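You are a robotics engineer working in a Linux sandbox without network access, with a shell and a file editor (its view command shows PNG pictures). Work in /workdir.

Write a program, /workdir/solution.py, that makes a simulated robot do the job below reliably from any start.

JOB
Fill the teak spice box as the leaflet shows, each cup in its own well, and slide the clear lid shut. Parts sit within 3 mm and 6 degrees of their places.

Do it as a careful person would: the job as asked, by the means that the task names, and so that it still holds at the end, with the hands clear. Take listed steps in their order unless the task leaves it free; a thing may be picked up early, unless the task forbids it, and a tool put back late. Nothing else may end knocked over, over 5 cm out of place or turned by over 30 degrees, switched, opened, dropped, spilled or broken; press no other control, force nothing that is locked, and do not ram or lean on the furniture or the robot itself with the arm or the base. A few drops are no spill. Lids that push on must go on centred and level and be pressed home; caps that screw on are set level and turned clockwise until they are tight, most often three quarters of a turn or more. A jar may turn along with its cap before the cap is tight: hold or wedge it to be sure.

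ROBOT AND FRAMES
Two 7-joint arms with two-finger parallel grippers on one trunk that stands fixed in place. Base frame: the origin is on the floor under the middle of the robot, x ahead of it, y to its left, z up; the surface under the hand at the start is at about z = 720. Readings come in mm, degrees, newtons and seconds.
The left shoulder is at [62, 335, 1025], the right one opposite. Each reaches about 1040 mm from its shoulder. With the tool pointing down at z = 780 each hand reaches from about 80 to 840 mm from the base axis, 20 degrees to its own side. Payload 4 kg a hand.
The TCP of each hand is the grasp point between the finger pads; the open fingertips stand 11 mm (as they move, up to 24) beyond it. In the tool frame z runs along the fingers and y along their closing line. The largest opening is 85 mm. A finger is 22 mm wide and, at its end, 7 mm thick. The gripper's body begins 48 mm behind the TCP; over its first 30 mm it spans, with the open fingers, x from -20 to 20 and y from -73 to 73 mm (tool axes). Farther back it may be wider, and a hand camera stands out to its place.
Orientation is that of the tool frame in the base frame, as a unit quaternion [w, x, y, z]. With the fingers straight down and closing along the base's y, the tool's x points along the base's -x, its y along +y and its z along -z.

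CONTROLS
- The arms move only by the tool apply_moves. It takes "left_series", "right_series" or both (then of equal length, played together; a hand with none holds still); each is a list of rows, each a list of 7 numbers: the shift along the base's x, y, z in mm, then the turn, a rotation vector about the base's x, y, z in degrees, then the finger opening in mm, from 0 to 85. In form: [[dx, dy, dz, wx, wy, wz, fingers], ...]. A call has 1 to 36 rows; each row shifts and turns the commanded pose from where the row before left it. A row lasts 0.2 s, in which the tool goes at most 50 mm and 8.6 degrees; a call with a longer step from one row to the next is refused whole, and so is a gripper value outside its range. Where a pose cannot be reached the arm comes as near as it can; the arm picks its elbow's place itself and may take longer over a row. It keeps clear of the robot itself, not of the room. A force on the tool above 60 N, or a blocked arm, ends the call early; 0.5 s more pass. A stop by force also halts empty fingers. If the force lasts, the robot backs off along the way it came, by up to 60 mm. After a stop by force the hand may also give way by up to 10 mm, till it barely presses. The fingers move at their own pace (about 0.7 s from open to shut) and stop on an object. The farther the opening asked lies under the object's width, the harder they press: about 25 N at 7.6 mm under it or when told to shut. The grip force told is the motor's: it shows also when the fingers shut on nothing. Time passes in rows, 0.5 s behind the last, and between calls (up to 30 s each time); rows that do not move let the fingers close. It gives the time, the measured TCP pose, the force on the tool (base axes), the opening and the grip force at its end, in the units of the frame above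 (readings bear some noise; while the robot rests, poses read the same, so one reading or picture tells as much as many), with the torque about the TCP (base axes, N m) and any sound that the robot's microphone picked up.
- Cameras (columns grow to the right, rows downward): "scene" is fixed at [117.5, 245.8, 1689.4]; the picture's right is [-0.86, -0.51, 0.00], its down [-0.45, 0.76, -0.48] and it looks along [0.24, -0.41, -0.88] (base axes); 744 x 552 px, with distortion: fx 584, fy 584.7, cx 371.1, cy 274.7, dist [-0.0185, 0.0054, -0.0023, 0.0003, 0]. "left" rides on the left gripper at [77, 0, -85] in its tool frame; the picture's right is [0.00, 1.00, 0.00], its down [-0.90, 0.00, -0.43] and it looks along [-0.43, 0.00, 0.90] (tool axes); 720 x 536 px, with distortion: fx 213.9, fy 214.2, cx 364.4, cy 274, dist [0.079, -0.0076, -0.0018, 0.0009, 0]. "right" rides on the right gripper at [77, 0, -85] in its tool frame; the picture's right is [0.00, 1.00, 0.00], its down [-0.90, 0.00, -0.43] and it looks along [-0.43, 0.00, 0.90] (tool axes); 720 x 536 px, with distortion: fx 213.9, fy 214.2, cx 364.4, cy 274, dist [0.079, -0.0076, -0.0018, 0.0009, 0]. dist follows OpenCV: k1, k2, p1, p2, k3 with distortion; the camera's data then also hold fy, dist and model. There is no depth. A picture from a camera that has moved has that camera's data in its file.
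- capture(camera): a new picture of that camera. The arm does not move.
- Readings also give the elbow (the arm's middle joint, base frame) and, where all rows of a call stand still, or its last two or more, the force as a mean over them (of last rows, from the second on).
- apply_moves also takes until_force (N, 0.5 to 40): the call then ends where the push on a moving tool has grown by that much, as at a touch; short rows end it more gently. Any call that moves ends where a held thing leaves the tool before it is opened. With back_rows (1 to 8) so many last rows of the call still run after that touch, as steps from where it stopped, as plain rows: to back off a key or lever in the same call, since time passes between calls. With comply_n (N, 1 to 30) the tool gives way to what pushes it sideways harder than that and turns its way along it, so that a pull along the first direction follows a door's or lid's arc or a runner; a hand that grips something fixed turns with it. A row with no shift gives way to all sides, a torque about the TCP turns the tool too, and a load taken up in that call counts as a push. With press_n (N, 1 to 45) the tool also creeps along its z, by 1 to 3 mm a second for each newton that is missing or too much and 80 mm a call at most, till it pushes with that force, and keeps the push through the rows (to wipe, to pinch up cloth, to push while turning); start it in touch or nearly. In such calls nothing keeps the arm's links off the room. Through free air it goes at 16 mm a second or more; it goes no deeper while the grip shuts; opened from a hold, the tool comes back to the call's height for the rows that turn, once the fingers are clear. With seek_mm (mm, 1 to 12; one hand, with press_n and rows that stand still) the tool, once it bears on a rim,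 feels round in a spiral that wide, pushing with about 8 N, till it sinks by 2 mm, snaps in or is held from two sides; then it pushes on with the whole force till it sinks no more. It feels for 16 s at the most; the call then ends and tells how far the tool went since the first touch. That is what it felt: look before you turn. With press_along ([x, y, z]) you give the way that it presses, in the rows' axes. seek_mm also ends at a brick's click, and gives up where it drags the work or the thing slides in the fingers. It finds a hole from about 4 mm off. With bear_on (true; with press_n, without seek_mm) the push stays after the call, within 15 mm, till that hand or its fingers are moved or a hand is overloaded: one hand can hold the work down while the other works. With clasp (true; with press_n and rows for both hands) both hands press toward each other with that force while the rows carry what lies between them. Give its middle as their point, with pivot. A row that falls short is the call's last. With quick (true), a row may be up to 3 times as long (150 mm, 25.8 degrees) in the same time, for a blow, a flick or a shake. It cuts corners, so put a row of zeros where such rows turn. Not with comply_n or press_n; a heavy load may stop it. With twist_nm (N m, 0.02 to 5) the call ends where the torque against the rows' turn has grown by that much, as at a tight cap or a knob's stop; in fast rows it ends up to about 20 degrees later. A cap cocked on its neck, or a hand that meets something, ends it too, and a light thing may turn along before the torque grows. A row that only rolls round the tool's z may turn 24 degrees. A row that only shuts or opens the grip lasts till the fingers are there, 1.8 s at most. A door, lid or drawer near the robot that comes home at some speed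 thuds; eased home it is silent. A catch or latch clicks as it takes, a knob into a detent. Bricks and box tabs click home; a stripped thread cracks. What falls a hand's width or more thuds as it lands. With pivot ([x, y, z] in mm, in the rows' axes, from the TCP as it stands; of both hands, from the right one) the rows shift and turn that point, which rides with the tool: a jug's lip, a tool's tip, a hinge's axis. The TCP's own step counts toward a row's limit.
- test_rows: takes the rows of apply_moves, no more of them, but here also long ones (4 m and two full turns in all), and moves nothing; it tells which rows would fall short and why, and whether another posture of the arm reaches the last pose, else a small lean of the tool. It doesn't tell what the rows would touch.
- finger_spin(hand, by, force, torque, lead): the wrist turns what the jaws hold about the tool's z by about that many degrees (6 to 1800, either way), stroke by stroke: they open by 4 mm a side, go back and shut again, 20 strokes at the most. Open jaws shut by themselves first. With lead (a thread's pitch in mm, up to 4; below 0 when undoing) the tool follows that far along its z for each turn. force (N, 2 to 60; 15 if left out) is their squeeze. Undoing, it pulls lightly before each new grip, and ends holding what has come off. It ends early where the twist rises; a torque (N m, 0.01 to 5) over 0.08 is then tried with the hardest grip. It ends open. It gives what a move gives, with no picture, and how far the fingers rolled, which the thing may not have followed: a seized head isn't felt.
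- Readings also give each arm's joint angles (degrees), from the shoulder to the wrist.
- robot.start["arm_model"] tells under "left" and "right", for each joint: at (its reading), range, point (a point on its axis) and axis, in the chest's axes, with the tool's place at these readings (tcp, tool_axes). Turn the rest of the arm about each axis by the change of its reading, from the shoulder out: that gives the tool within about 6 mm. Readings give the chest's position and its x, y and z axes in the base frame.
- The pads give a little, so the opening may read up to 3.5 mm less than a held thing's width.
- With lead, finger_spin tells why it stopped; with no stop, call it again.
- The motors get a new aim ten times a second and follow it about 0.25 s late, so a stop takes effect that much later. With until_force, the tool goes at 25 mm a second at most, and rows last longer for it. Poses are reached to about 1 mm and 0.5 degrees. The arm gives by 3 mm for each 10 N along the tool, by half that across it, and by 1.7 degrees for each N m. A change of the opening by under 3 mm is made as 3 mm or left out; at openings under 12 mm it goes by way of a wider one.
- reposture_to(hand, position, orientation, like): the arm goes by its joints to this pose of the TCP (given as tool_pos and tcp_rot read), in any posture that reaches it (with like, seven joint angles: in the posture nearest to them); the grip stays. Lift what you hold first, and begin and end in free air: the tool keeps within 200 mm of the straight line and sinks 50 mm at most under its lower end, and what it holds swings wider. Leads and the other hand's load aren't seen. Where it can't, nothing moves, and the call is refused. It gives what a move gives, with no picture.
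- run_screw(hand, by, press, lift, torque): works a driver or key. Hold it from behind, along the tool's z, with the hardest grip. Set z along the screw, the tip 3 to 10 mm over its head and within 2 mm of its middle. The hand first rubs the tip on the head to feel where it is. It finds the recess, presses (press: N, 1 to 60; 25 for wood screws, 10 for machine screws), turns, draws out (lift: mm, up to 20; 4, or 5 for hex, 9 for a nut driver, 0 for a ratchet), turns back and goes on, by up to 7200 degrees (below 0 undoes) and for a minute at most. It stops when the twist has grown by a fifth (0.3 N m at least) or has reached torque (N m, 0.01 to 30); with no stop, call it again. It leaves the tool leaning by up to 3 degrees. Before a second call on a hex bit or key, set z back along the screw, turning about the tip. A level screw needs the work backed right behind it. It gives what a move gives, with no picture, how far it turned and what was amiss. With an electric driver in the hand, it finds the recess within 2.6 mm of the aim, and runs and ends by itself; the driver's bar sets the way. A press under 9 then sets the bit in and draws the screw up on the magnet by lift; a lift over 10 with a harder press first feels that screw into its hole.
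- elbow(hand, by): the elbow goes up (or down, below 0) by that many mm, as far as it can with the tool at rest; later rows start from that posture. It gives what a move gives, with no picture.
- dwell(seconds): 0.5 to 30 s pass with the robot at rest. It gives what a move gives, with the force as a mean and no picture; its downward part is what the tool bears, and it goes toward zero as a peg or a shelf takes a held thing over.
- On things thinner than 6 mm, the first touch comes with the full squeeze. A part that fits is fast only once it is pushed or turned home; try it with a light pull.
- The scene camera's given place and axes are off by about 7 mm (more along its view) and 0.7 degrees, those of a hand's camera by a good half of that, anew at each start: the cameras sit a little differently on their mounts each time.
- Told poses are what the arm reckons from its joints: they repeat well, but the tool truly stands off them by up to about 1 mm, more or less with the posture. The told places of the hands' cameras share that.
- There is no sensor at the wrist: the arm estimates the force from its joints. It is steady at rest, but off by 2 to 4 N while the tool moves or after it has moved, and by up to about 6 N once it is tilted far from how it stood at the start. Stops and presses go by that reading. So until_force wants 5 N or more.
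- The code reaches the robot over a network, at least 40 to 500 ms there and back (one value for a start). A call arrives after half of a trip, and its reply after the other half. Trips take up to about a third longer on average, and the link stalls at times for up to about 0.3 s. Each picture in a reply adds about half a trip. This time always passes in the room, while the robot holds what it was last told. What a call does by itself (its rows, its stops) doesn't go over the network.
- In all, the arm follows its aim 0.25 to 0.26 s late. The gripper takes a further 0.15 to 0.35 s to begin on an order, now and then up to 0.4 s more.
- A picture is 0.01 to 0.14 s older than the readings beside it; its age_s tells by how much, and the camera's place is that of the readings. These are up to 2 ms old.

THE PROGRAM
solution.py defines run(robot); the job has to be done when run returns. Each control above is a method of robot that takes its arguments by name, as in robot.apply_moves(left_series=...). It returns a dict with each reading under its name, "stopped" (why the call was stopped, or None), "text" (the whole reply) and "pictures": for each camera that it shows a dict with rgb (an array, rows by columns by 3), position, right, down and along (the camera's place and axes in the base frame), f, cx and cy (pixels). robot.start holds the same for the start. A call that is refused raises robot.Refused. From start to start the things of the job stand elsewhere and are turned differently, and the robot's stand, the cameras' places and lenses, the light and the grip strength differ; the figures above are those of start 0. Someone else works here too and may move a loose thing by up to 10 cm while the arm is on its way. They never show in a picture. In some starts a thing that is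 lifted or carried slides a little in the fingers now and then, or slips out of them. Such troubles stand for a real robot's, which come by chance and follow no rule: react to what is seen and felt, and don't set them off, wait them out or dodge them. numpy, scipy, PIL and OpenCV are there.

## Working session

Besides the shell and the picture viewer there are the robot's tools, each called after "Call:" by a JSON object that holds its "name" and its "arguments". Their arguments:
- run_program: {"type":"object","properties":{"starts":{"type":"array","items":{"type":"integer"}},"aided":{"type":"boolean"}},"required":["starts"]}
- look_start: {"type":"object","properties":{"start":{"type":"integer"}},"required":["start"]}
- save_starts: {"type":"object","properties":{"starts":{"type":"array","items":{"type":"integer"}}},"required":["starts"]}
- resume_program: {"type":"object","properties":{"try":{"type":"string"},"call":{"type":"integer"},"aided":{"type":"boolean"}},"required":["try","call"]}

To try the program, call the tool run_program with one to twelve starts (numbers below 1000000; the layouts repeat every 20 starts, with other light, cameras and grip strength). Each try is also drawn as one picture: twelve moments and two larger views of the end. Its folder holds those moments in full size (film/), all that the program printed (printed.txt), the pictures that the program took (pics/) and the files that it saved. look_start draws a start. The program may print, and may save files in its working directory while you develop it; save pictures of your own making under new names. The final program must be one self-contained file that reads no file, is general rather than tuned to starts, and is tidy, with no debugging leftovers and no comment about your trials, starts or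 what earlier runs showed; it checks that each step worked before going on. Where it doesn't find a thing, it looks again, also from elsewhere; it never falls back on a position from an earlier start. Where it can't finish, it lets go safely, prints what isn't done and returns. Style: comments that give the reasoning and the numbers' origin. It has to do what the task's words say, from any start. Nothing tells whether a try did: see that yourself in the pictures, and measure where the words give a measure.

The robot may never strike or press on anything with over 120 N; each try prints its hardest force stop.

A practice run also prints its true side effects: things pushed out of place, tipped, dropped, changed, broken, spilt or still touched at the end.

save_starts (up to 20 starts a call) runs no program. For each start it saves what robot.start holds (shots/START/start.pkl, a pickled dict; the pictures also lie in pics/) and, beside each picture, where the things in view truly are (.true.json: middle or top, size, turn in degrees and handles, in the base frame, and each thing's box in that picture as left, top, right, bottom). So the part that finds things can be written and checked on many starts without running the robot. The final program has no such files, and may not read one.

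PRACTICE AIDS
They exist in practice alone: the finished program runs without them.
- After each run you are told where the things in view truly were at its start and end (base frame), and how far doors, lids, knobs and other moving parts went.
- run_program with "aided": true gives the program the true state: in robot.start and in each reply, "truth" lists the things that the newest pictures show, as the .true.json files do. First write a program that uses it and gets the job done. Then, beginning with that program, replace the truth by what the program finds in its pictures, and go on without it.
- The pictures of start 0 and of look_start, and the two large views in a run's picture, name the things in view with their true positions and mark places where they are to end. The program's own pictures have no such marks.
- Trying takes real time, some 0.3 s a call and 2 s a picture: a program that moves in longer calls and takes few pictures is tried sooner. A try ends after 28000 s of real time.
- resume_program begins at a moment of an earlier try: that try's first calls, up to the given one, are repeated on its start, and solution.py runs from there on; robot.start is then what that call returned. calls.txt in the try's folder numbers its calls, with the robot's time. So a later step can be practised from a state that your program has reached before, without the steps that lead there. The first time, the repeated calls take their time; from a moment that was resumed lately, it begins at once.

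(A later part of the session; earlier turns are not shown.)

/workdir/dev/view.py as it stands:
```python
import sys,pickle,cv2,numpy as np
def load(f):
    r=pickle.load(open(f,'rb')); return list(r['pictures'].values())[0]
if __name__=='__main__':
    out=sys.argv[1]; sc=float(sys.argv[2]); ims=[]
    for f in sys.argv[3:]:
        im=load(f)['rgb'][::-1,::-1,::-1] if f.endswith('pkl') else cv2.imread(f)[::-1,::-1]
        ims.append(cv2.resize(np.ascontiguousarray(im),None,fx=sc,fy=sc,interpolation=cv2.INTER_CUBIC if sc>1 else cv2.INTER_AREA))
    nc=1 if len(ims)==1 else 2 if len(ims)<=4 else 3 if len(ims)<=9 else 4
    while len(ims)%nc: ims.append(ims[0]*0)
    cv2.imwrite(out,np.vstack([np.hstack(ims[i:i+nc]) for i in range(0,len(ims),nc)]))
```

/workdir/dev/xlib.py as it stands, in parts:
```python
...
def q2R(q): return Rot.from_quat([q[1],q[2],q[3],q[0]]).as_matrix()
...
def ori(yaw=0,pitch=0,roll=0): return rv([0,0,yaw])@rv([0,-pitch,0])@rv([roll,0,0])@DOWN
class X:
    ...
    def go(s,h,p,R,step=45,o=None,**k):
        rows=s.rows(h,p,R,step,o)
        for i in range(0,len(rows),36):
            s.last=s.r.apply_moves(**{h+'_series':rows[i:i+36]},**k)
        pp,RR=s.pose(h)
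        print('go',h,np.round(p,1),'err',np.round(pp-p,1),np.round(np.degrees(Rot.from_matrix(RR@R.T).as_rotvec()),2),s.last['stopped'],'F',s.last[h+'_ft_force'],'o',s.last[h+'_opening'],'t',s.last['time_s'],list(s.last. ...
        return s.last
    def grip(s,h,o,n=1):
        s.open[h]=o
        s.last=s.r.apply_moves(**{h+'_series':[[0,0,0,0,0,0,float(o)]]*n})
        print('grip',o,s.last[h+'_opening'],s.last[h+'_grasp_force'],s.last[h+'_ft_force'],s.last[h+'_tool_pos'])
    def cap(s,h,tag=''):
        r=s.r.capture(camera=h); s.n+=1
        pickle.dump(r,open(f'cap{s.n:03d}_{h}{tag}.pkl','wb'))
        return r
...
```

View /workdir/tmp/v.png

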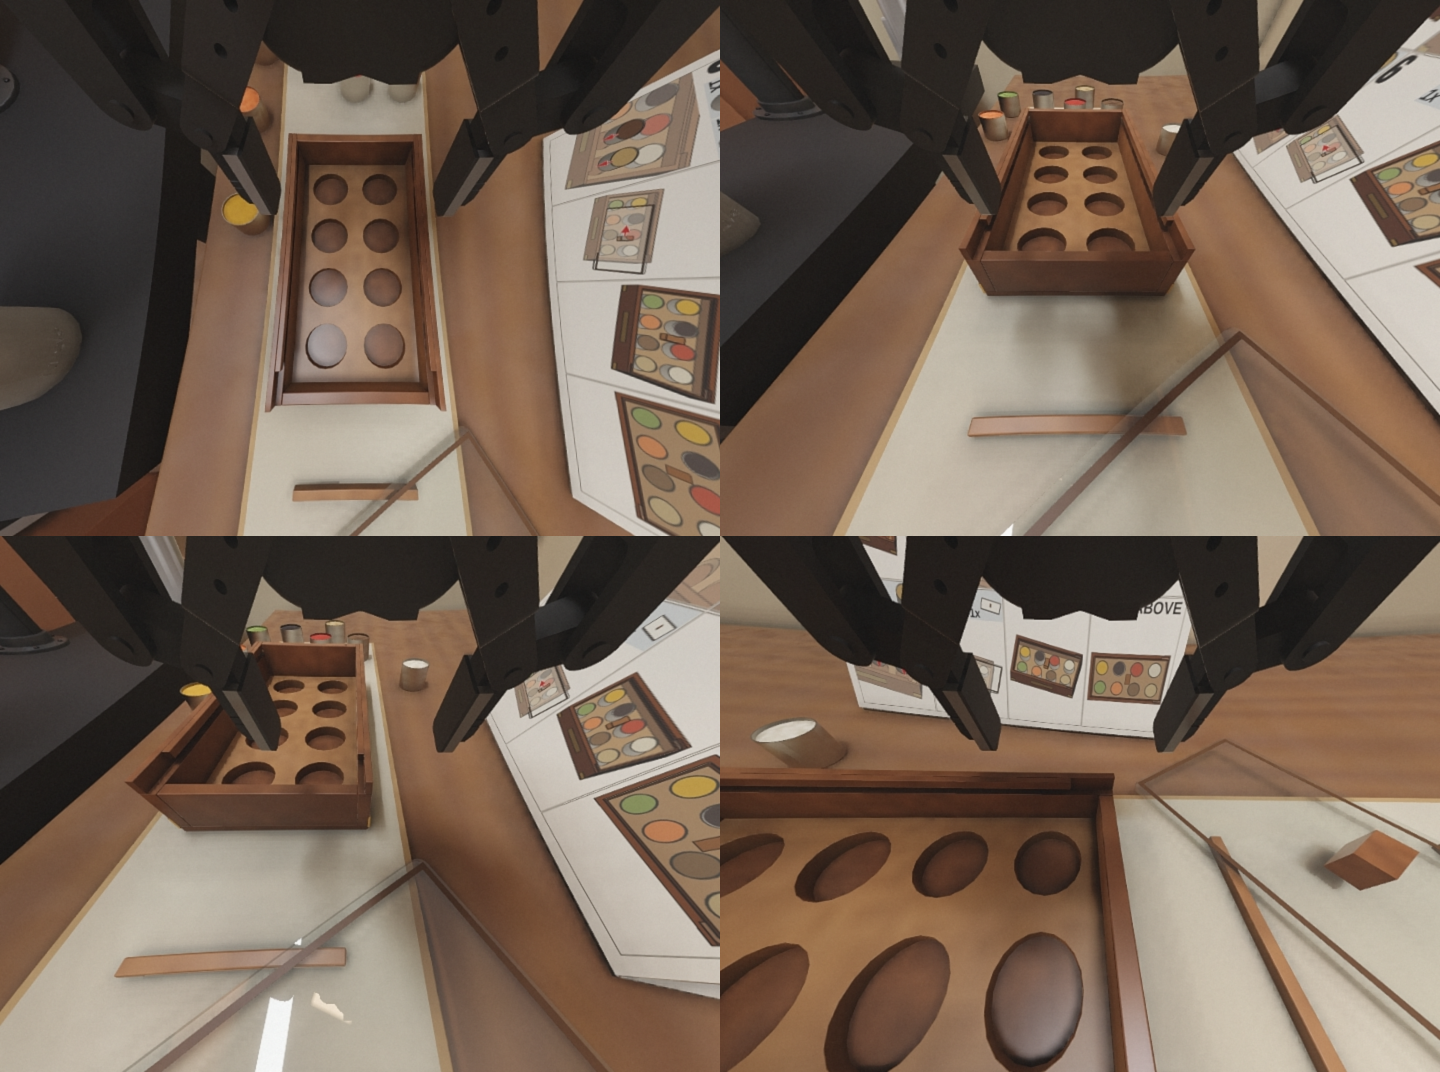

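View /workdir/tmp/v2.png

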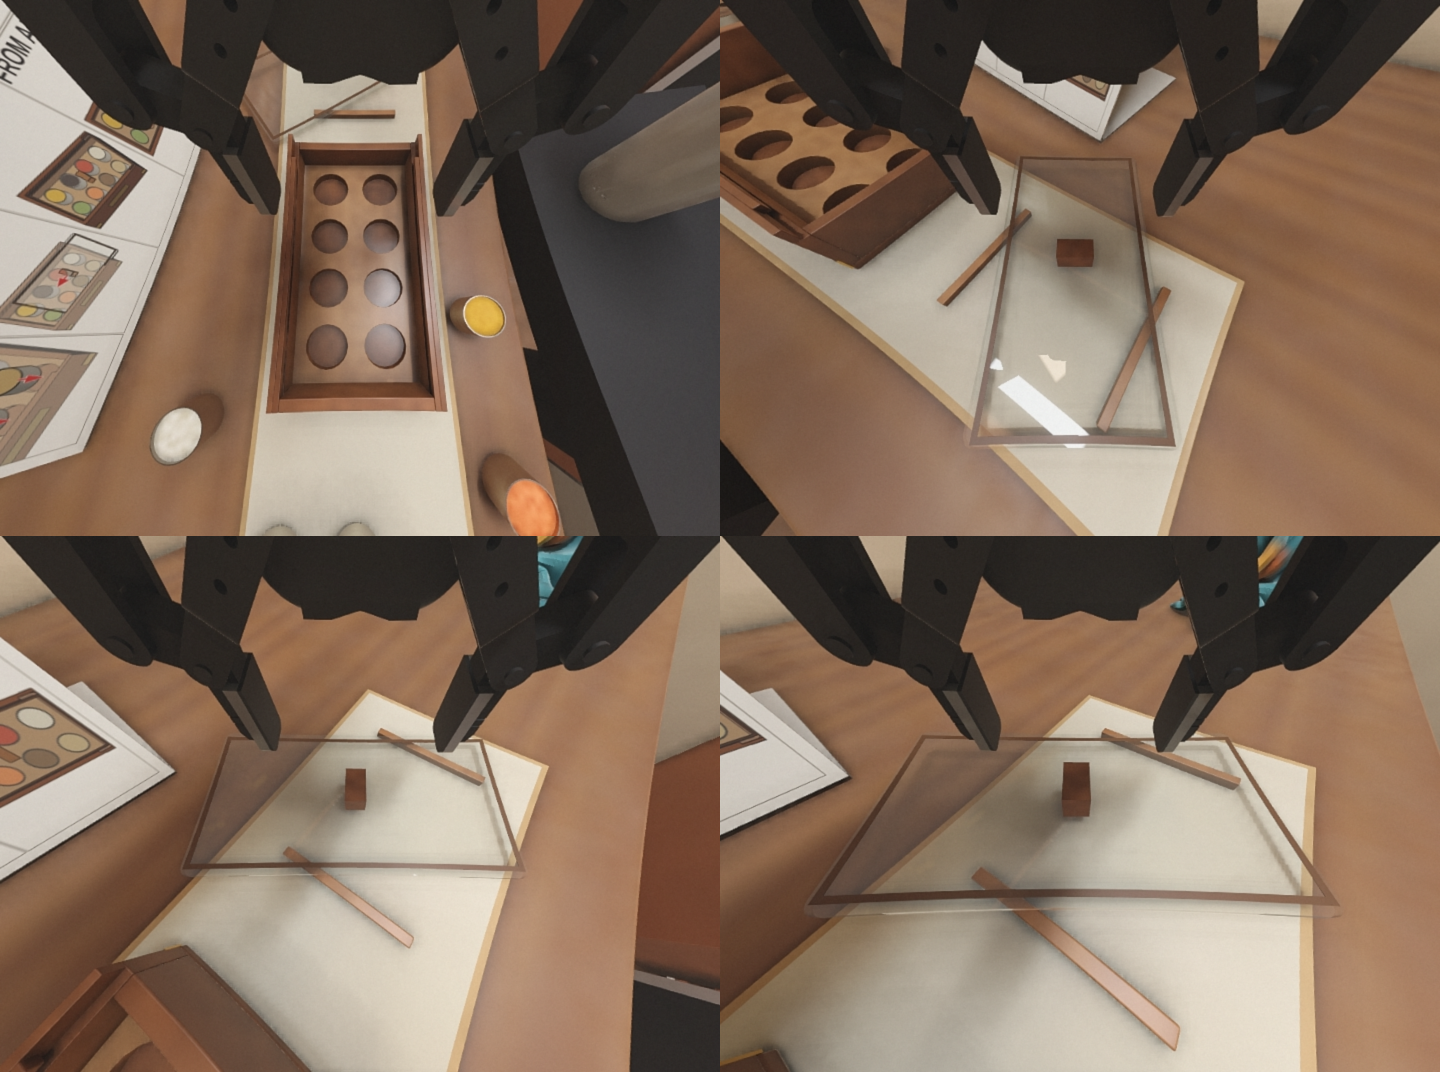

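```bash
cd /workdir; cat > dev/crop.py <<'EOF'
import sys,pickle,cv2,numpy as np
from view import load
def crop(im,x0,y0,x1,y1,sc,g=0.6,grid=10):
    c=im[y0:y1,x0:x1].astype(np.float32)/255
    c=cv2.resize((c**g*255).astype(np.uint8),None,fx=sc,fy=sc,interpolation=cv2.INTER_CUBIC)
    c=np.ascontiguousarray(c[:,:,::-1])
    if grid:
        for x in range((x0//grid+1)*grid,x1,grid):
            X=int((x-x0+.5)*sc); cv2.line(c,(X,0),(X,8),(0,255,255),1); cv2.putText(c,str(x),(X-12,20),0,0.35,(0,255,255))
        for y in range((y0//grid+1)*grid,y1,grid):
            Y=int((y-y0+.5)*sc); cv2.line(c,(0,Y),(8,Y),(0,255,255),1); cv2.putText(c,str(y),(10,Y+4),0,0.35,(0,255,255))
    return c
EOF
cd dev; python3 -c "
from crop import *
a=load('../runs/002_start0/cap009_rightend.pkl')['rgb'][::-1,::-1]
b=load('../runs/002_start0/cap010_rightend.pkl')['rgb'][::-1,::-1]
c=load('../runs/002_start0/cap013_rightlid.pkl')['rgb'][::-1,::-1]
cv2.imwrite('../tmp/v.png',np.vstack([np.hstack([crop(a,115,190,215,270,7),crop(a,300,190,400,270,7)]),np.hstack([crop(b,310,210,410,290,7),crop(c,70,330,170,410,7,1)])]))
"
```

```text
(no output)
```

View /workdir/tmp/v.png

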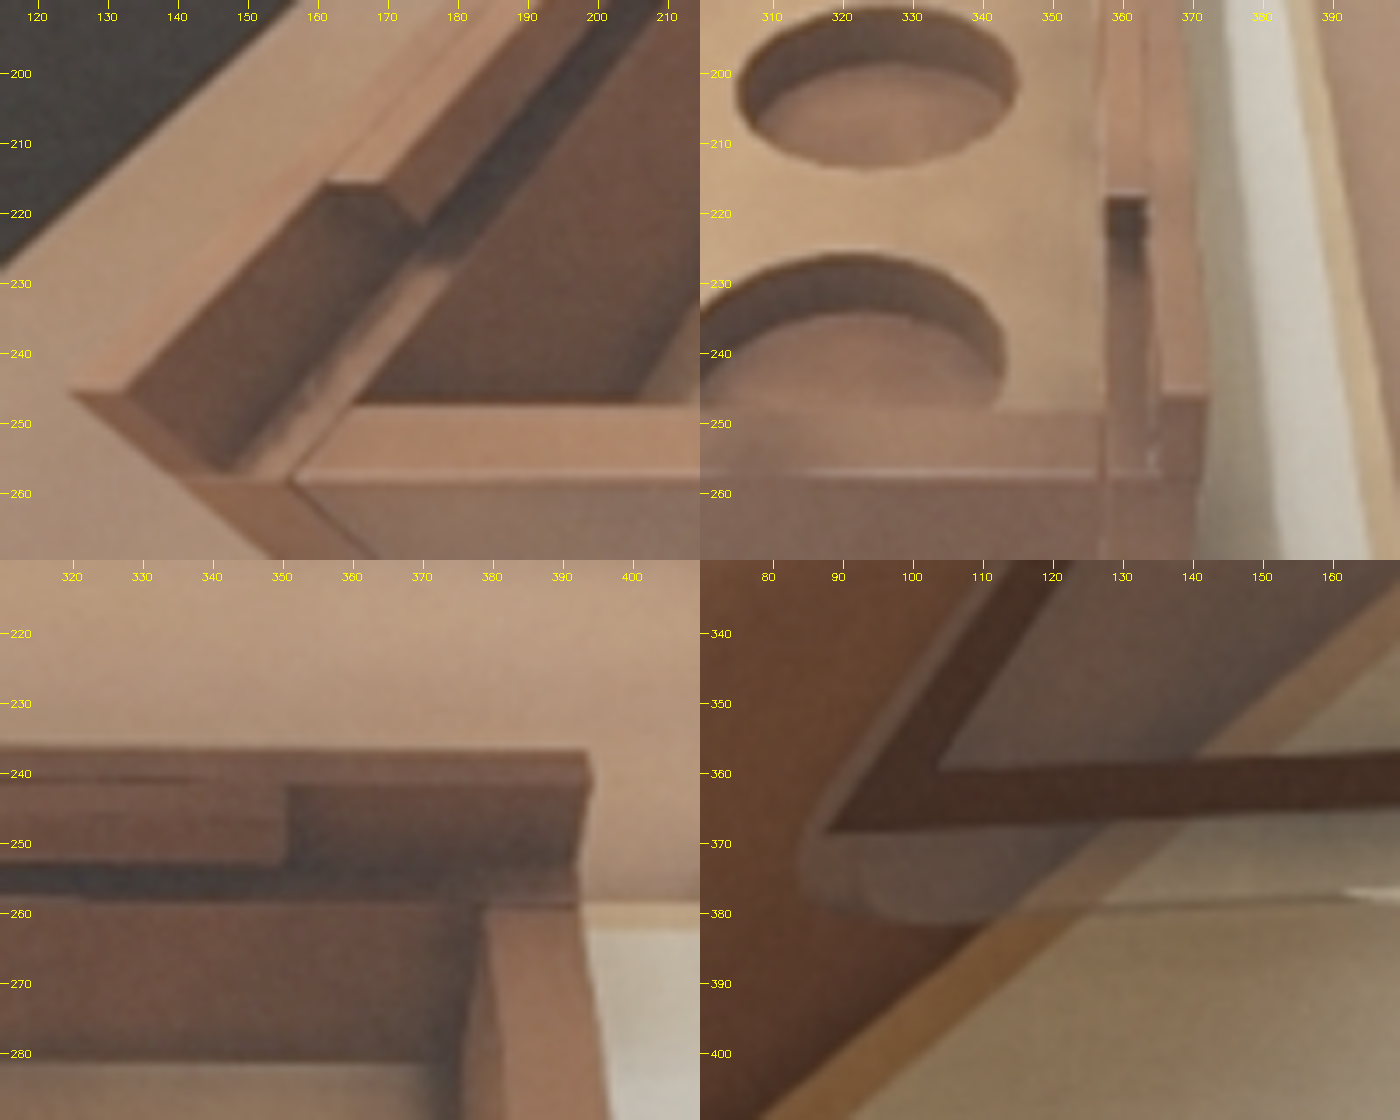

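```bash
cd /workdir; python3 -c "
import pickle,numpy as np,sys
sys.path.insert(0,'dev')
from xlib import *
for s in range(20):
    d=pickle.load(open(f'shots/{s}/start.pkl','rb'))
    for h in('left','right'):
        p=d['pictures'][h]; R=q2R(d[h+'_tcp_rot'])
        if h=='right' or s<3: print(s,h,p['rgb'].shape,p['f'],p['fy'],p['cx'],p['cy'],p['dist'],np.round(R.T@(p['position']-d[h+'_tool_pos']),1),np.round(R.T@p['along'],3),d[h+'_joint angles'])
ims=[cv2.imread(f'shots/{s}/pics/000_left.png')[::-1,::-1] for s in range(1,13)]
ims=[cv2.resize(i,(480,357),interpolation=cv2.INTER_AREA) for i in ims]
cv2.imwrite('tmp/v.png',np.vstack([np.hstack(ims[i:i+3]) for i in range(0,12,3)]))
"
```

```text
0 left (536, 720, 3) 213.9 214.2 364.4 274.0 [ 0.079  -0.0076 -0.0018  0.0009  0.    ] [ 77.4  -0.5 -84.7] [-0.429 -0.     0.903] [20.4, 24.7, -20.2, 78.6, 8.5, 78.2, 139.3]
0 right (536, 720, 3) 213.9 214.2 364.4 274.0 [ 0.079  -0.0076 -0.0018  0.0009  0.    ] [ 76.4   0.  -84.6] [-0.43   0.001  0.903] [-39.1, 36.8, -81.7, 88.6, 36.5, 86.0, 136.5]
1 left (536, 720, 3) 213.9 214.2 364.4 274.0 [ 0.079  -0.0076 -0.0018  0.0009  0.    ] [ 77.2  -0.6 -84.7] [-0.431  0.002  0.902] [-19.6, 29.2, -53.4, 84.1, 23.5, 78.5, 145.0]
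1 right (536, 720, 3) 213.9 214.2 364.4 274.0 [ 0.079  -0.0076 -0.0018  0.0009  0.    ] [ 76.2   0.2 -84.5] [-0.431  0.002  0.902] [-33.2, 31.9, -73.0, 82.7, 30.4, 87.3, 141.4]
2 left (536, 720, 3) 213.9 214.2 364.4 274.0 [ 0.079  -0.0076 -0.0018  0.0009  0.    ] [ 77.   -0.2 -84.7] [-0.43  -0.001  0.903] [-4.5, 31.0, -40.8, 77.8, 20.0, 78.5, 143.9]
2 right (536, 720, 3) 213.9 214.2 364.4 274.0 [ 0.079  -0.0076 -0.0018  0.0009  0.    ] [ 76.4   0.1 -84.5] [-0.429 -0.     0.903] [-42.0, 40.6, -86.4, 92.6, 40.6, 85.6, 132.9]
3 right (536, 720, 3) 213.9 214.2 364.4 274.0 [ 0.079  -0.0076 -0.0018  0.0009  0.    ] [ 76.3   0.  -84.4] [-0.431  0.001  0.902] [-26.6, 31.7, -64.2, 85.0, 28.7, 81.1, 141.4]
4 right (536, 720, 3) 213.9 214.2 364.4 274.0 [ 0.079  -0.0076 -0.0018  0.0009  0.    ] [ 76.8   0.2 -84.2] [-0.429  0.     0.903] [19.6, 40.0, 62.6, 76.3, -35.0, 83.9, -139.6]
5 right (536, 720, 3) 213.9 214.2 364.4 274.0 [ 0.079  -0.0076 -0.0018  0.0009  0.    ] [ 76.4  -0.1 -84.1] [-0.43  -0.001  0.903] [-24.6, 30.8, -64.6, 78.6, 27.7, 87.3, 142.1]
6 right (536, 720, 3) 213.9 214.2 364.4 274.0 [ 0.079  -0.0076 -0.0018  0.0009  0.    ] [ 76.1   0.  -84.5] [-0.43  -0.002  0.903] [17.1, 29.7, 50.1, 83.6, -23.0, 77.1, -145.5]
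7 right (536, 720, 3) 213.9 214.2 364.4 274.0 [ 0.079  -0.0076 -0.0018  0.0009  0.    ] [ 75.9   0.5 -85. ] [-0.429 -0.001  0.903] [4.5, 33.3, -34.4, 72.5, 18.4, 79.5, 142.3]
8 right (536, 720, 3) 213.9 214.2 364.4 274.0 [ 0.079  -0.0076 -0.0018  0.0009  0.    ] [ 76.3   0.4 -84.5] [-0.43  -0.001  0.903] [-41.7, 41.9, -87.0, 93.5, 42.1, 85.3, 131.5]
9 right (536, 720, 3) 213.9 214.2 364.4 274.0 [ 0.079  -0.0076 -0.0018  0.0009  0.    ] [ 76.4   0.1 -84.4] [-0.43   0.     0.903] [-2.5, 31.9, -38.8, 78.8, 19.9, 76.3, 143.3]
10 right (536, 720, 3) 213.9 214.2 364.4 274.0 [ 0.079  -0.0076 -0.0018  0.0009  0.    ] [ 76.3  -0.3 -84.3] [-0.43  -0.001  0.903] [-23.4, 31.0, -63.1, 79.0, 27.5, 86.2, 141.9]
11 right (536, 720, 3) 213.9 214.2 364.4 274.0 [ 0.079  -0.0076 -0.0018  0.0009  0.    ] [ 76.1   0.5 -84.7] [-0.431 -0.001  0.902] [-17.7, 33.1, -58.7, 80.1, 28.0, 82.2, 139.7]
12 right (536, 720, 3) 213.9 214.2 364.4 274.0 [ 0.079  -0.0076 -0.0018  0.0009  0.    ] [ 76.5   0.2 -84.7] [-0.431 -0.     0.902] [-8.2, 15.3, -40.7, 84.9, 9.9, 83.6, 147.3]
13 right (536, 720, 3) 213.9 214.2 364.4 274.0 [ 0.079  -0.0076 -0.0018  0.0009  0.    ] [ 76.3  -0.2 -84.5] [-0.43  -0.     0.903] [-27.5, 30.3, -64.8, 82.3, 27.3, 84.3, 143.2]
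14 right (536, 720, 3) 213.9 214.2 364.4 274.0 [ 0.079  -0.0076 -0.0018  0.0009  0.    ] [ 76.4   0.1 -84.6] [-0.43   0.     0.903] [-24.9, 35.3, -65.9, 86.3, 32.6, 79.5, 137.0]
15 right (536, 720, 3) 213.9 214.2 364.4 274.0 [ 0.079  -0.0076 -0.0018  0.0009  0.    ] [ 76.3   0.2 -84.8] [-0.43   0.002  0.903] [-3.4, 19.7, -41.5, 84.3, 13.1, 80.9, 141.4]
16 right (536, 720, 3) 213.9 214.2 364.4 274.0 [ 0.079  -0.0076 -0.0018  0.0009  0.    ] [ 76.6   0.2 -84.5] [-0.431 -0.001  0.902] [-2.6, 30.4, -39.1, 74.5, 18.8, 81.4, 144.7]
17 right (536, 720, 3) 213.9 214.2 364.4 274.0 [ 0.079  -0.0076 -0.0018  0.0009  0.    ] [ 76.3   0.2 -84.7] [-0.43  -0.002  0.903] [-17.2, 27.0, -49.4, 81.2, 20.4, 81.0, 147.9]
18 right (536, 720, 3) 213.9 214.2 364.4 274.0 [ 0.079  -0.0076 -0.0018  0.0009  0.    ] [ 76.2   0.1 -84.6] [-0.43   0.002  0.903] [11.9, 36.1, -28.0, 70.6, 16.5, 77.2, 141.1]
19 right (536, 720, 3) 213.9 214.2 364.4 274.0 [ 0.079  -0.0076 -0.0018  0.0009  0.    ] [ 76.1   0.1 -84.3] [-0.432  0.     0.902] [-17.6, 28.7, -50.6, 83.9, 22.3, 77.9, 145.8]
```

View /workdir/tmp/v.png

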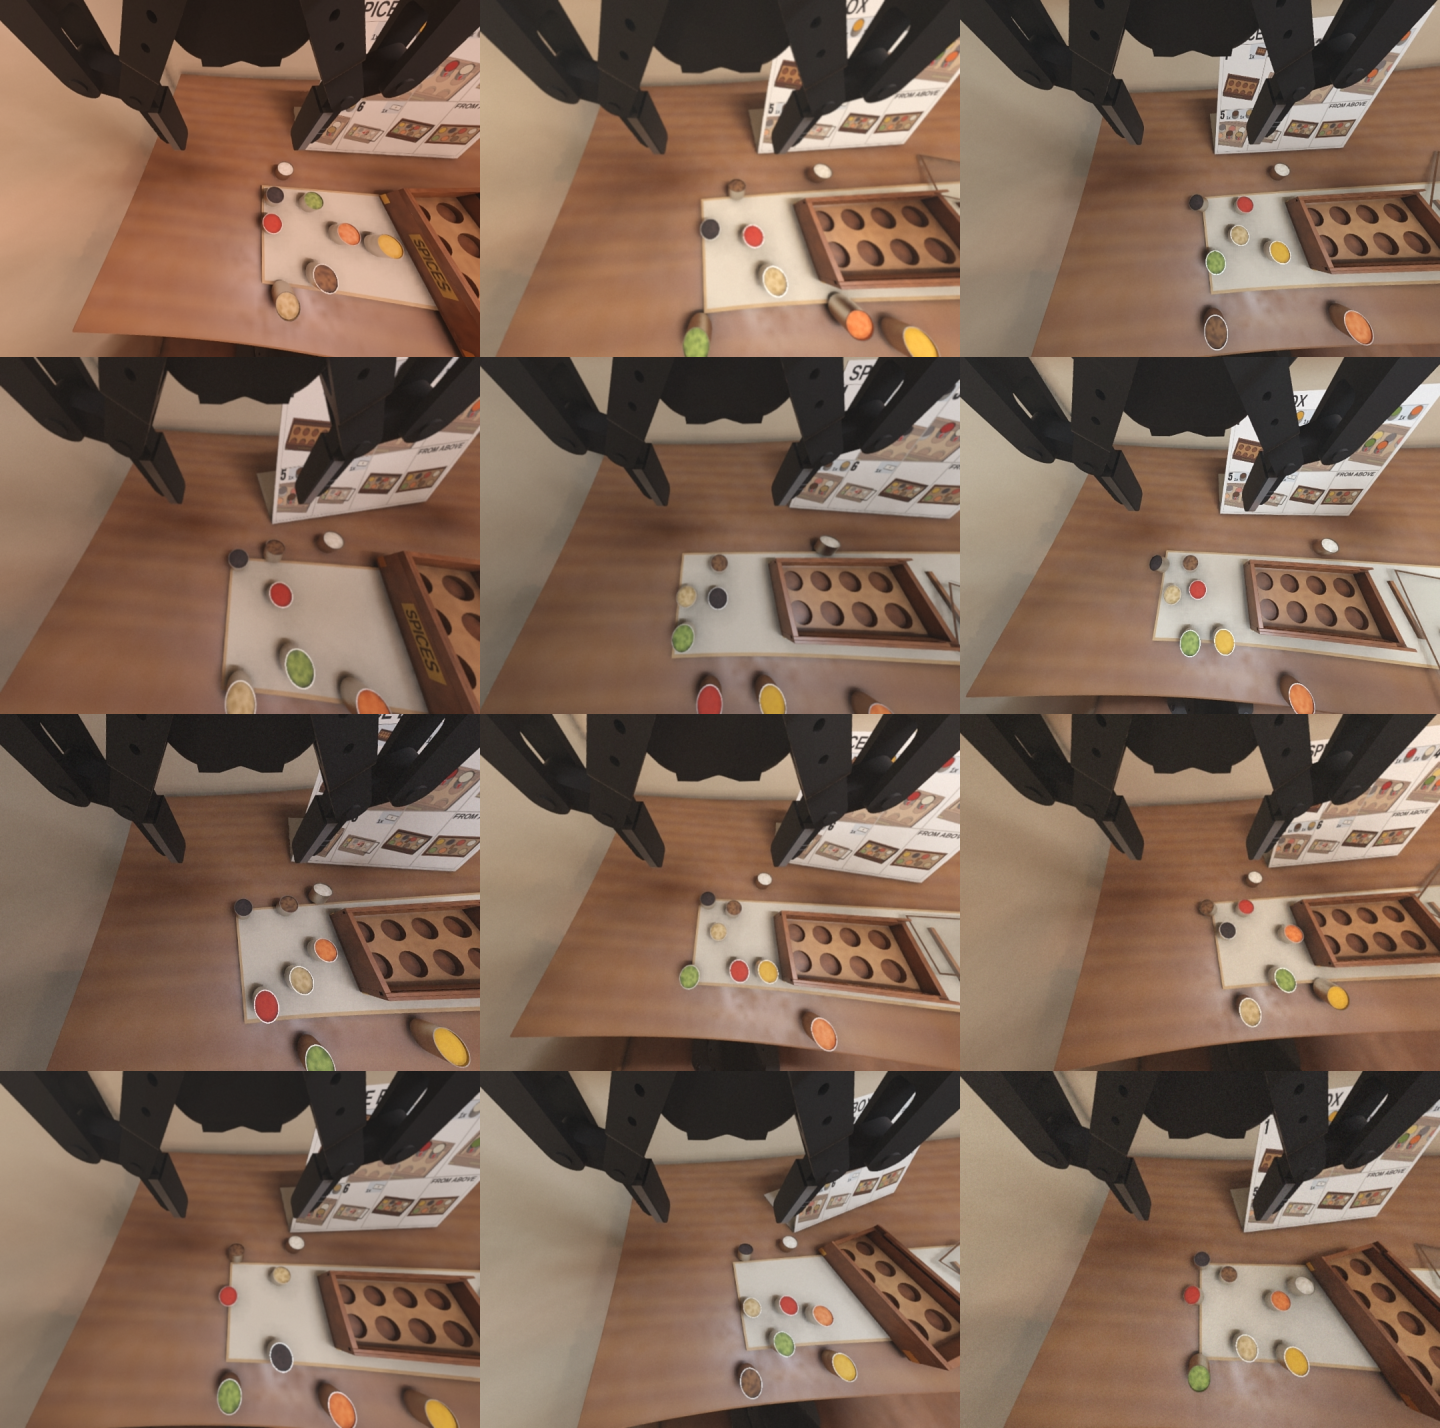

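```bash
cd /workdir; cat > dev/vis0.py <<'EOF'
import numpy as np, cv2, pickle, glob
from scipy.spatial.transform import Rotation as Rot
from scipy.optimize import least_squares
def rv(v): return Rot.from_rotvec(np.radians(v)).as_matrix()
class View:
    def __init__(s,pic,fix=None):
        s.rgb=pic['rgb']; s.f=np.array([pic['f'],pic.get('fy',pic['f'])]); s.c=np.array([pic['cx'],pic['cy']]); s.dist=np.array(pic['dist'],float)
        s.R0=Rot.from_matrix(np.column_stack([pic['right'],pic['down'],pic['along']])).as_matrix(); s.p0=np.array(pic['position'],float)
        s.setfix(np.zeros(6) if fix is None else fix)
        s.im=cv2.GaussianBlur(s.rgb.astype(np.float32),(0,0),0.6)
    def setfix(s,fix):
        s.p=s.p0+s.R0@fix[:3]; s.R=s.R0@rv(fix[3:6]); s.k=fix[6:] if len(fix)>6 else np.zeros(4)
    def project(s,P):
        X=(np.asarray(P,float)-s.p)@s.R; z=np.maximum(X[...,2],1e-3); x=X[...,0]/z; y=X[...,1]/z
        r2=np.minimum(x*x+y*y,8); k1,k2,p1,p2,k3=s.dist; k1=k1+s.k[3]/100
        g=1+r2*(k1+r2*(k2+r2*k3))
        return np.stack([x*g+2*p1*x*y+p2*(r2+2*x*x),y*g+p1*(r2+2*y*y)+2*p2*x*y],-1)*s.f*(1+s.k[0]/100)+s.c+s.k[1:3]
    def ray(s,uv):
        K=np.array([[s.f[0],0,s.c[0]],[0,s.f[1],s.c[1]],[0,0,1]])
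        n=cv2.undistortPointsIter(np.asarray(uv,float).reshape(-1,1,2),K,s.dist,None,None,(3,50,1e-8)).reshape(-1,2)
        return np.c_[n,np.ones(len(n))]@s.R.T
    def hit(s,uv,z):
        d=s.ray(uv); return s.p+d*((z-s.p[2])/d[:,2:3])
    def sample(s,uv,im=None):
        uv=uv.astype(np.float32)
        return cv2.remap(s.im if im is None else im,uv[...,0],uv[...,1],cv2.INTER_CUBIC,borderMode=cv2.BORDER_CONSTANT)
    def ortho(s,o,R,w,h,res):
        X,Y=np.meshgrid(np.arange(-w,w+1e-6,res),-np.arange(-h,h+1e-6,res))
        return s.sample(s.project(o+X[...,None]*R[:,0]+Y[...,None]*R[:,1]),s.rgb)
def load(f):
    r=pickle.load(open(f,'rb')); return list(r['pictures'].values())[0]
EOF
cat > dev/m1.py <<'EOF'
from vis0 import *
V=[View(load(f)) for f in sorted(glob.glob('../runs/002_start0/cap*box.pkl'))]
R=rv([0,0,-96])
ims=[]
for v in V:
    row=[]
    for z in (748,789):
        o=np.ascontiguousarray(v.ortho(np.array([398,-269,z]),R,170,100,.5)[...,::-1])
        T=lambda x,y:(int(round((x+170)*2)),int(round((100-y)*2)))
        if z==789: cv2.rectangle(o,T(-141,77),T(141,-77),(0,255,0))
        else:
            for x in(-96,-32,32,96):
                for y in(-32,32): cv2.circle(o,T(x,y),48,(0,255,0))
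        row.append(o)
    ims.append(np.hstack(row))
cv2.imwrite('../tmp/v.png',np.vstack(ims))
EOF
cd dev; python3 m1.py
```

```text
(no output)
```

View /workdir/tmp/v.png

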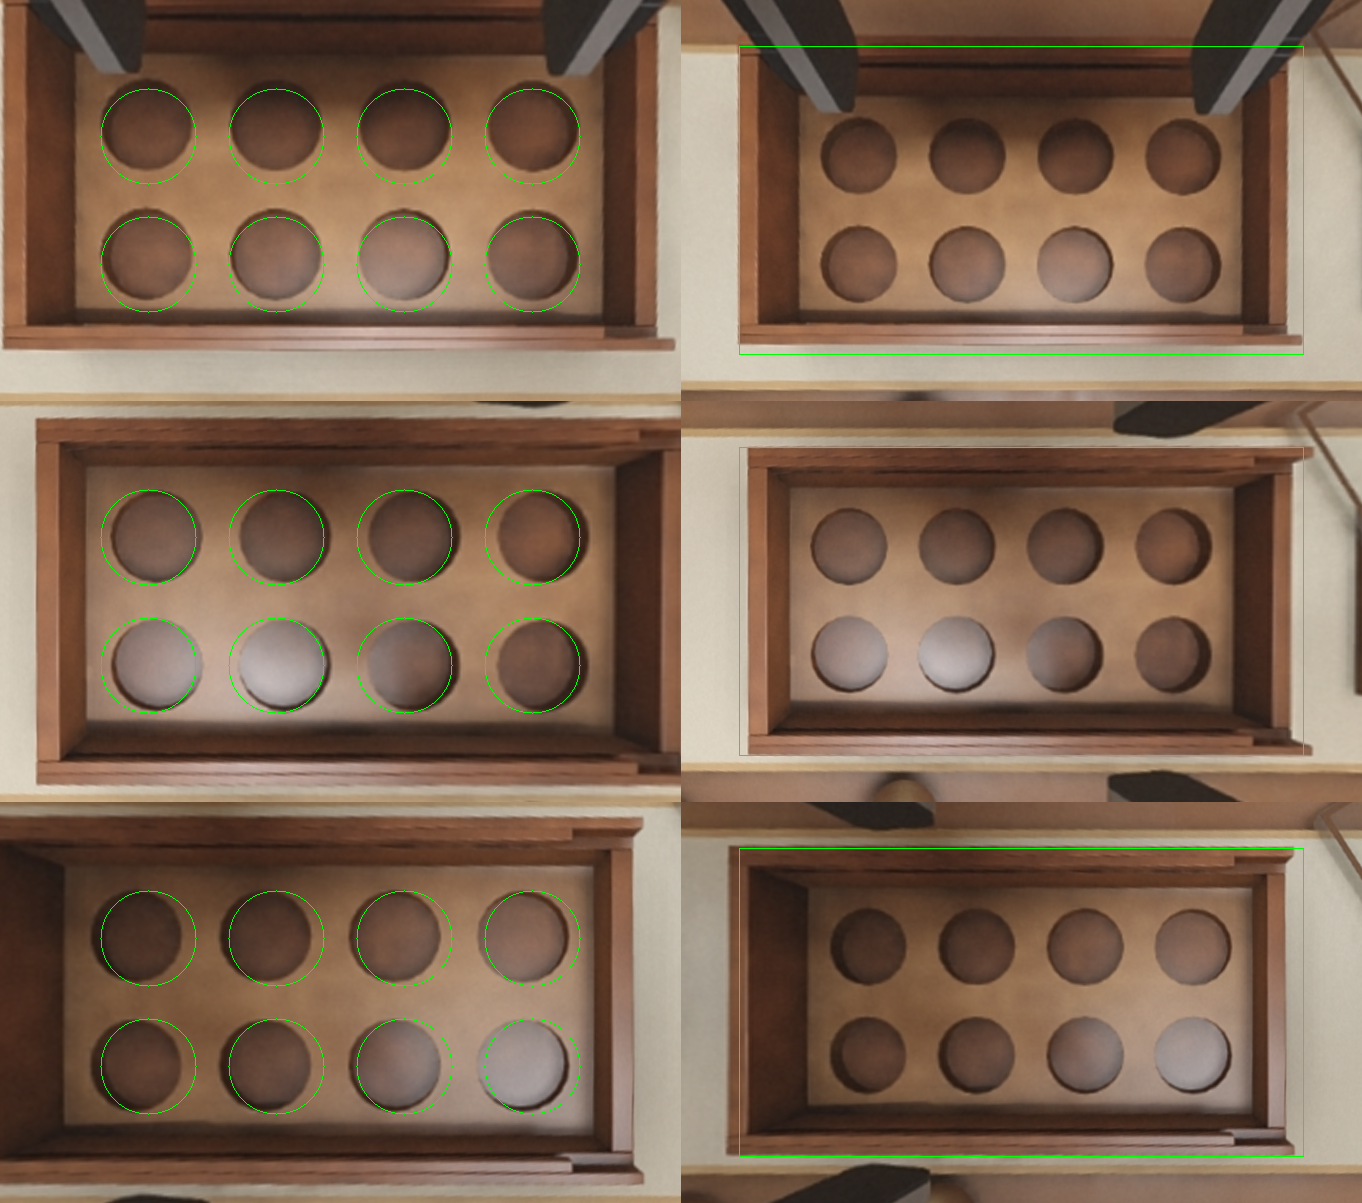

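```bash
cd /workdir/dev; cat > m2.py <<'EOF'
from vis0 import *
fs=sorted(glob.glob('../runs/002_start0/cap*box.pkl')+glob.glob('../runs/002_start0/cap*end.pkl'))
V=[View(load(f)) for f in fs]
names=['px','py','r','zt','zb','zs','xi','yi','xl','zl','L','W','H','yf']
d0=np.array([64,64,22.8,19,7,48,131,67,111,54,141,77,60,72.])
def model(d):
    px,py,r,zt,zb,zs,xi,yi,xl,zl,L,W,H,yf=d
    P=[];T=[];K=[]
    def seg(a,b,n,k):
        a=np.array(a,float);b=np.array(b,float);t=((np.arange(n)+.5)/n)[:,None]
        P.append(a+t*(b-a));T.append(np.tile((b-a)/np.linalg.norm(b-a),(n,1)));K.extend([k]*n)
    a=np.arange(32)*np.pi/16
    for i in range(4):
        for j in(-.5,.5):
            for z,k in((zt,'well'),(zb,'bot')):
                P.append(np.c_[(i-1.5)*px+r*np.cos(a),j*py+r*np.sin(a),z+0*a]);T.append(np.c_[-np.sin(a),np.cos(a),0*a]);K.extend([k]*32)
    for s in(-1,1):
        seg([-L,s*W,H],[L,s*W,H],30,'top'); seg([-xi,s*yi,H],[xl,s*yi,H],20,'lip'); seg([-xi,s*yi,zt],[xi,s*yi,zt],20,'tray')
        seg([s*xi,-yi,zt],[s*xi,yi,zt],12,'tray'); z=H if s<0 else zs
        seg([s*L,-yi,z],[s*L,yi,z],20,'end'); seg([s*xi,-yi,z],[s*xi,yi,z],20,'endin'); seg([s*L,-W,0],[s*L,W,0],12,'foot')
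        seg([xl,s*68,H],[xl,s*71,H],3,'lipend'); seg([60,s*yi,zl],[110,s*yi,zl],8,'lipunder');seg([115,s*yf,H],[138,s*yf,H],5,'fence')
    return np.vstack(P),np.vstack(T),np.array(K)
def visible(P,c,d,K):
    px,py,r,zt,zb,zs,xi,yi,xl,zl,L,W,H,yf=d
    D=c-P; ok=np.ones(len(P),bool)
    for lo,hi in(([-L,-W,0],[-xi,W,H]),([xi,-W,0],[L,W,zs]),([-L,yi,0],[xl,W,H]),([-L,-W,0],[xl,-yi,H]),([-L,yf,0],[L,W,H]),([-L,-W,0],[L,-yf,H]),([-L,-W,0],[L,W,zb])):
        t0=(np.array(lo)+.3-P)/D;t1=(np.array(hi)-.3-P)/D
        ok&=~(np.maximum(np.minimum(t0,t1).max(1),0)<np.maximum(t0,t1).min(1))
    Q=P+D*((zt-P[:,2:3])/D[:,2:3]); cen=np.c_[(np.floor(P[:,0]/64)+.5)*64,np.sign(P[:,1])*32]
    ok&=(K!='bot')|(np.linalg.norm(Q[:,:2]-cen,axis=1)<r-4)
    ok&=(K!='lipunder')|(np.abs(D[:,1])>.6*D[:,2])
    return ok
def pose(x): return np.array([398,-269,729.])+x[:3],rv(x[3:6])@rv([0,0,-96])
import sys
for free in(0,1):
  x=np.zeros(6+10+len(d0)); x[7]=4
  for it,rng in enumerate((6,4,3,2,2,2,2)):
    M=[]
    P,T,K=model(d0+x[16:]); o,R=pose(x)
    for v in V:
        v.setfix(x[6:16]); Pw=P@R.T+o; u=v.project(Pw); t=v.project(Pw+T@R.T*.2)-u; t/=np.linalg.norm(t,axis=1)[:,None]; n=t[:,::-1]*[1,-1]
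        s=np.arange(-rng-.5,rng+.51,.25); I=v.sample(u[:,None]+s[None,:,None]*n[:,None])
        g=np.linalg.norm(I[:,4:]-I[:,:-4],axis=2); k=g.argmax(1); 
        grey=((I.max(2)<80)&(I[...,0]<1.35*I[...,2]+2)).any(1)&(u[:,1]>315)
        ok=visible(P,(v.p-o)@R,d0+x[16:],K)&(k>0)&(k<g.shape[1]-1)&(g.max(1)>5)&~grey&(u>5).all(1)&(u<[715,531]).all(1)
        if it<2: ok&=np.isin(K,['well','top'])
        i=np.nonzero(ok)[0]; M.append((i,u[i]+n[i]*s[k[i]+2][:,None],n[i]))
    def res(x):
        P,_,_=model(d0+x[16:]); o,R=pose(x); r=[]
        for v,(i,e,n) in zip(V,M):
            v.setfix(x[6:16]); r.append(((v.project(P[i]@R.T+o)-e)*n).sum(1))
        return np.concatenate(r+[x[16:]*(.1 if it>1 else 5),x[12:16]*(0.1 if free and it>2 else 300)])
    x=least_squares(res,x,loss='soft_l1',f_scale=.3).x
  r=res(x);print('med',np.median(abs(r)),np.round(x[:6],2),np.round(x[6:16],2));print(dict(zip(names,np.round(d0+x[16:],2).tolist())))
  k=0
  for v,(i,e,n) in zip(V,M):
    print(len(i),np.round(np.median(abs(r[k:k+len(i)])),2),end=' | ');k+=len(i)
  print()
EOF
python3 m2.py
```

```text
med 0.35303703113385604 [  0.71   0.56 -30.8   -0.26  -0.54   0.41] [ -0.52 -12.25  16.45  -0.46   0.16  -0.42   0.    -0.     0.    -0.  ]
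{'px': 65.66, 'py': 65.62, 'r': 23.3, 'zt': 26.75, 'zb': 15.96, 'zs': 57.85, 'xi': 133.79, 'yi': 68.48, 'xl': 114.06, 'zl': 61.6, 'L': 133.88, 'W': 78.6, 'H': 68.19, 'yf': 73.68}
479 0.29 | 517 0.29 | 517 0.26 | 263 0.87 | 253 0.65 | 108 0.67 | 
med 0.3188461132908731 [  0.68   0.53 -29.57  -0.25  -0.63   0.45] [  0.05 -13.3   10.97  -1.05  -0.21  -0.51   3.41  -1.07   1.75  -0.83]
{'px': 65.17, 'py': 65.17, 'r': 23.14, 'zt': 24.16, 'zb': 13.55, 'zs': 55.54, 'xi': 133.53, 'yi': 68.2, 'xl': 113.15, 'zl': 60.58, 'L': 133.74, 'W': 78.44, 'H': 65.9, 'yf': 73.59}
486 0.23 | 504 0.29 | 521 0.3 | 264 0.81 | 264 0.66 | 107 0.63 | 
```

```bash
cd /workdir/dev; sed -i 's/x\[7\]=4/x[7]=-4/' m2.py; python3 m2.py
```

```text
med 0.24383836506110135 [ 0.36  0.23  0.07 -0.01 -0.06  0.44] [ 1.11 -4.75 -0.09  0.01 -0.2  -0.55 -0.   -0.   -0.   -0.  ]
{'px': 64.18, 'py': 64.17, 'r': 22.72, 'zt': 18.98, 'zb': 7.19, 'zs': 46.97, 'xi': 131.51, 'yi': 67.26, 'xl': 111.36, 'zl': 53.02, 'L': 141.13, 'W': 77.14, 'H': 59.09, 'yf': 72.26}
514 0.24 | 533 0.02 | 537 0.25 | 504 0.25 | 463 0.24 | 350 0.24 | 
med 0.24425359551460377 [ 0.38  0.24  0.4   0.   -0.04  0.41] [ 0.89 -4.64  0.18  0.1  -0.27 -0.52 -0.23 -0.49 -0.33 -0.19]
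{'px': 64.23, 'py': 64.22, 'r': 22.74, 'zt': 18.87, 'zb': 7.09, 'zs': 46.91, 'xi': 131.6, 'yi': 67.3, 'xl': 111.4, 'zl': 52.88, 'L': 141.22, 'W': 77.18, 'H': 58.95, 'yf': 72.32}
514 0.24 | 534 0.02 | 538 0.25 | 503 0.25 | 462 0.25 | 350 0.24 | 
```

Call:
{"name": "look_start", "arguments": {"start": 11}}

```text
time_s: 0.0
left_tool_pos: [456.9, 295.0, 1069.8]
left_tcp_rot: [0.0, -0.001, 1.0, 0.0]
left_ft_force: [0.0, 0.0, 0.0]
left_moment: [0.0, 0.0, 0.0]
left_opening: 85.1
left_grasp_force: 0.0
left_joint angles: [-43.3, 29.9, -78.0, 86.6, 29.3, 87.0, 145.3]
left_elbow: [200.9, 478.1, 1392.9]
right_tool_pos: [505.4, -198.9, 1031.3]
right_tcp_rot: [0.0, -0.002, 1.0, 0.001]
right_ft_force: [0.0, 0.0, 0.0]
right_moment: [0.0, 0.0, 0.0]
right_opening: 85.1
right_grasp_force: 0.1
right_joint angles: [-17.7, 33.1, -58.7, 80.1, 28.0, 82.2, 139.7]
right_elbow: [272.0, -406.1, 1380.0]
chest position: [0.1, -0.0, 1024.8]
chest axes: [[1.0, 0.0005, 0.0], [-0.0005, 1.0, 0.0], [0.0, 0.0, 1.0]]
pictures: runs/003_start11/pics/000_scene.png, runs/003_start11/pics/000_right.png, runs/003_start11/pics/000_left.png
```

```bash
cd /workdir; python3 - <<'EOF'
s=open('dev/xlib.py').read()
s=s.replace("""        pickle.dump(r,open""","""        r['last']={k:v for k,v in s.last.items() if k!='pictures'}
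        pickle.dump(r,open""")
s=s.replace("""'t',s.last['time_s'],list(s.last.get('pictures',{})))""","""'M',s.last[h+'_moment'],'t',s.last['time_s'])""")
s+='''
    def truth(s,h,*names):
        r=s.cap(h)
        for t in r['truth']:
            if any(n in t['name'] for n in names): print('   TRUE',t['name'],t['centre'],t['yaw'],t['tilt'],t['foot_top_z'])
'''
open('dev/xlib.py','w').write(s)
EOF
cat > dev/x2.py <<'EOF'
def run(robot):
    x=X(robot); h='right'
    B=np.array([398.36,-268.77,728.2]); RB=rv([0,0,-95.56])
    R=ori(-50.56)
    c=np.array([425,2,765.])
    x.go('left',[400,330,1000],ori(60))
    x.go(h,c+[0,0,60],R,o=60); x.cap(h,'cup')
    x.go(h,c+[0,0,35],R); x.go(h,c+[0,0,35],R); x.go(h,c+[0,0,35],R); x.cap(h,'cup')
    x.go(h,c+[0,0,4],R,step=12); x.cap(h,'cup')
    x.grip(h,40); x.cap(h,'held')
    x.go(h,c+[0,0,140],R,step=25); x.truth(h,'chilli')
    print(robot.dwell(seconds=1)['right_ft_force'])
    x.go(h,c+[0,0,140],ori(-90))
    x.go(h,c+[0,0,140],ori(-180))
    x.go(h,c+[0,0,140],ori(-270))
    x.go('left',[425,330,1000],ori(170))
    x.go('left',[425,300,950],ori(270))
    x.go('left',[425,100,900],ori(270,50)); x.cap('left','side')
    x.go('left',[425,330,1000],ori(270))
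    x.go(h,c+[0,0,140],ori(-160))
    w=B+RB@[32,32,0]
    x.go(h,w+[0,0,130],R)
    for off in([0,0],[1,0],[1.7,0],[2.5,0],[0,1.7],[0,-1.7]):
        p=w+[*off,0]; print('OFF',off)
        x.go(h,p+[0,0,66],R,step=20); x.go(h,p+[0,0,66],R)
        if off==[0,0]: x.cap(h,'hover')
        x.go(h,p+[0,0,50],R,step=3,until_force=6); x.truth(h,'chilli','teak')
    p=w+[2.5,1,0]
    x.go(h,p+[0,0,66],R,step=20); x.go(h,p+[0,0,62],R)
    x.last=robot.apply_moves(right_series=[[0,0,0,0,0,0,40]]*3,press_n=8,seek_mm=4); print(x.last['text'][:300],x.last['stopped'],x.pose(h)[0]-w); x.truth(h,'chilli','teak')
    x.grip(h,49); x.go(h,x.pose(h)[0]+[0,0,80],R,step=20); x.truth(h,'chilli','teak')
    # lid
    k=np.array([405,-573,761.]); R=ori(27)
    x.go(h,[400,-400,900],ori(-170),o=60)
    x.go(h,k+[0,0,60],R); x.cap(h,'lid')
    x.go(h,k+[0,0,8],R,step=15); x.grip(h,20); x.cap(h,'lidheld')
    x.go(h,k+[0,0,80],R,step=15); x.truth(h,'lid')
    R=ori(84.44)
    z=48+24+8+.4
    x.go(h,B+RB@[260,0,z+25],R); x.go(h,B+RB@[260,0,z+18],R); x.truth(h,'lid','teak')
    x.go(h,B+RB@[260,0,z+1],R,step=4,until_force=6); x.truth(h,'lid','teak')
    for xx in(235,180,100,30,10,3,0):
        x.go(h,B+RB@[xx,0,z+1],R,step=5,until_force=8); x.truth(h,'lid','teak'); print([l for l in x.last['text'].split('\n') if 'sound' in l or 'hear' in l])
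    x.grip(h,50); x.go(h,x.pose(h)[0]+[0,0,80],R,step=20); x.truth(h,'lid','teak')
EOF
cat dev/xlib.py dev/x2.py > solution.py
```

```text
(no output)
```

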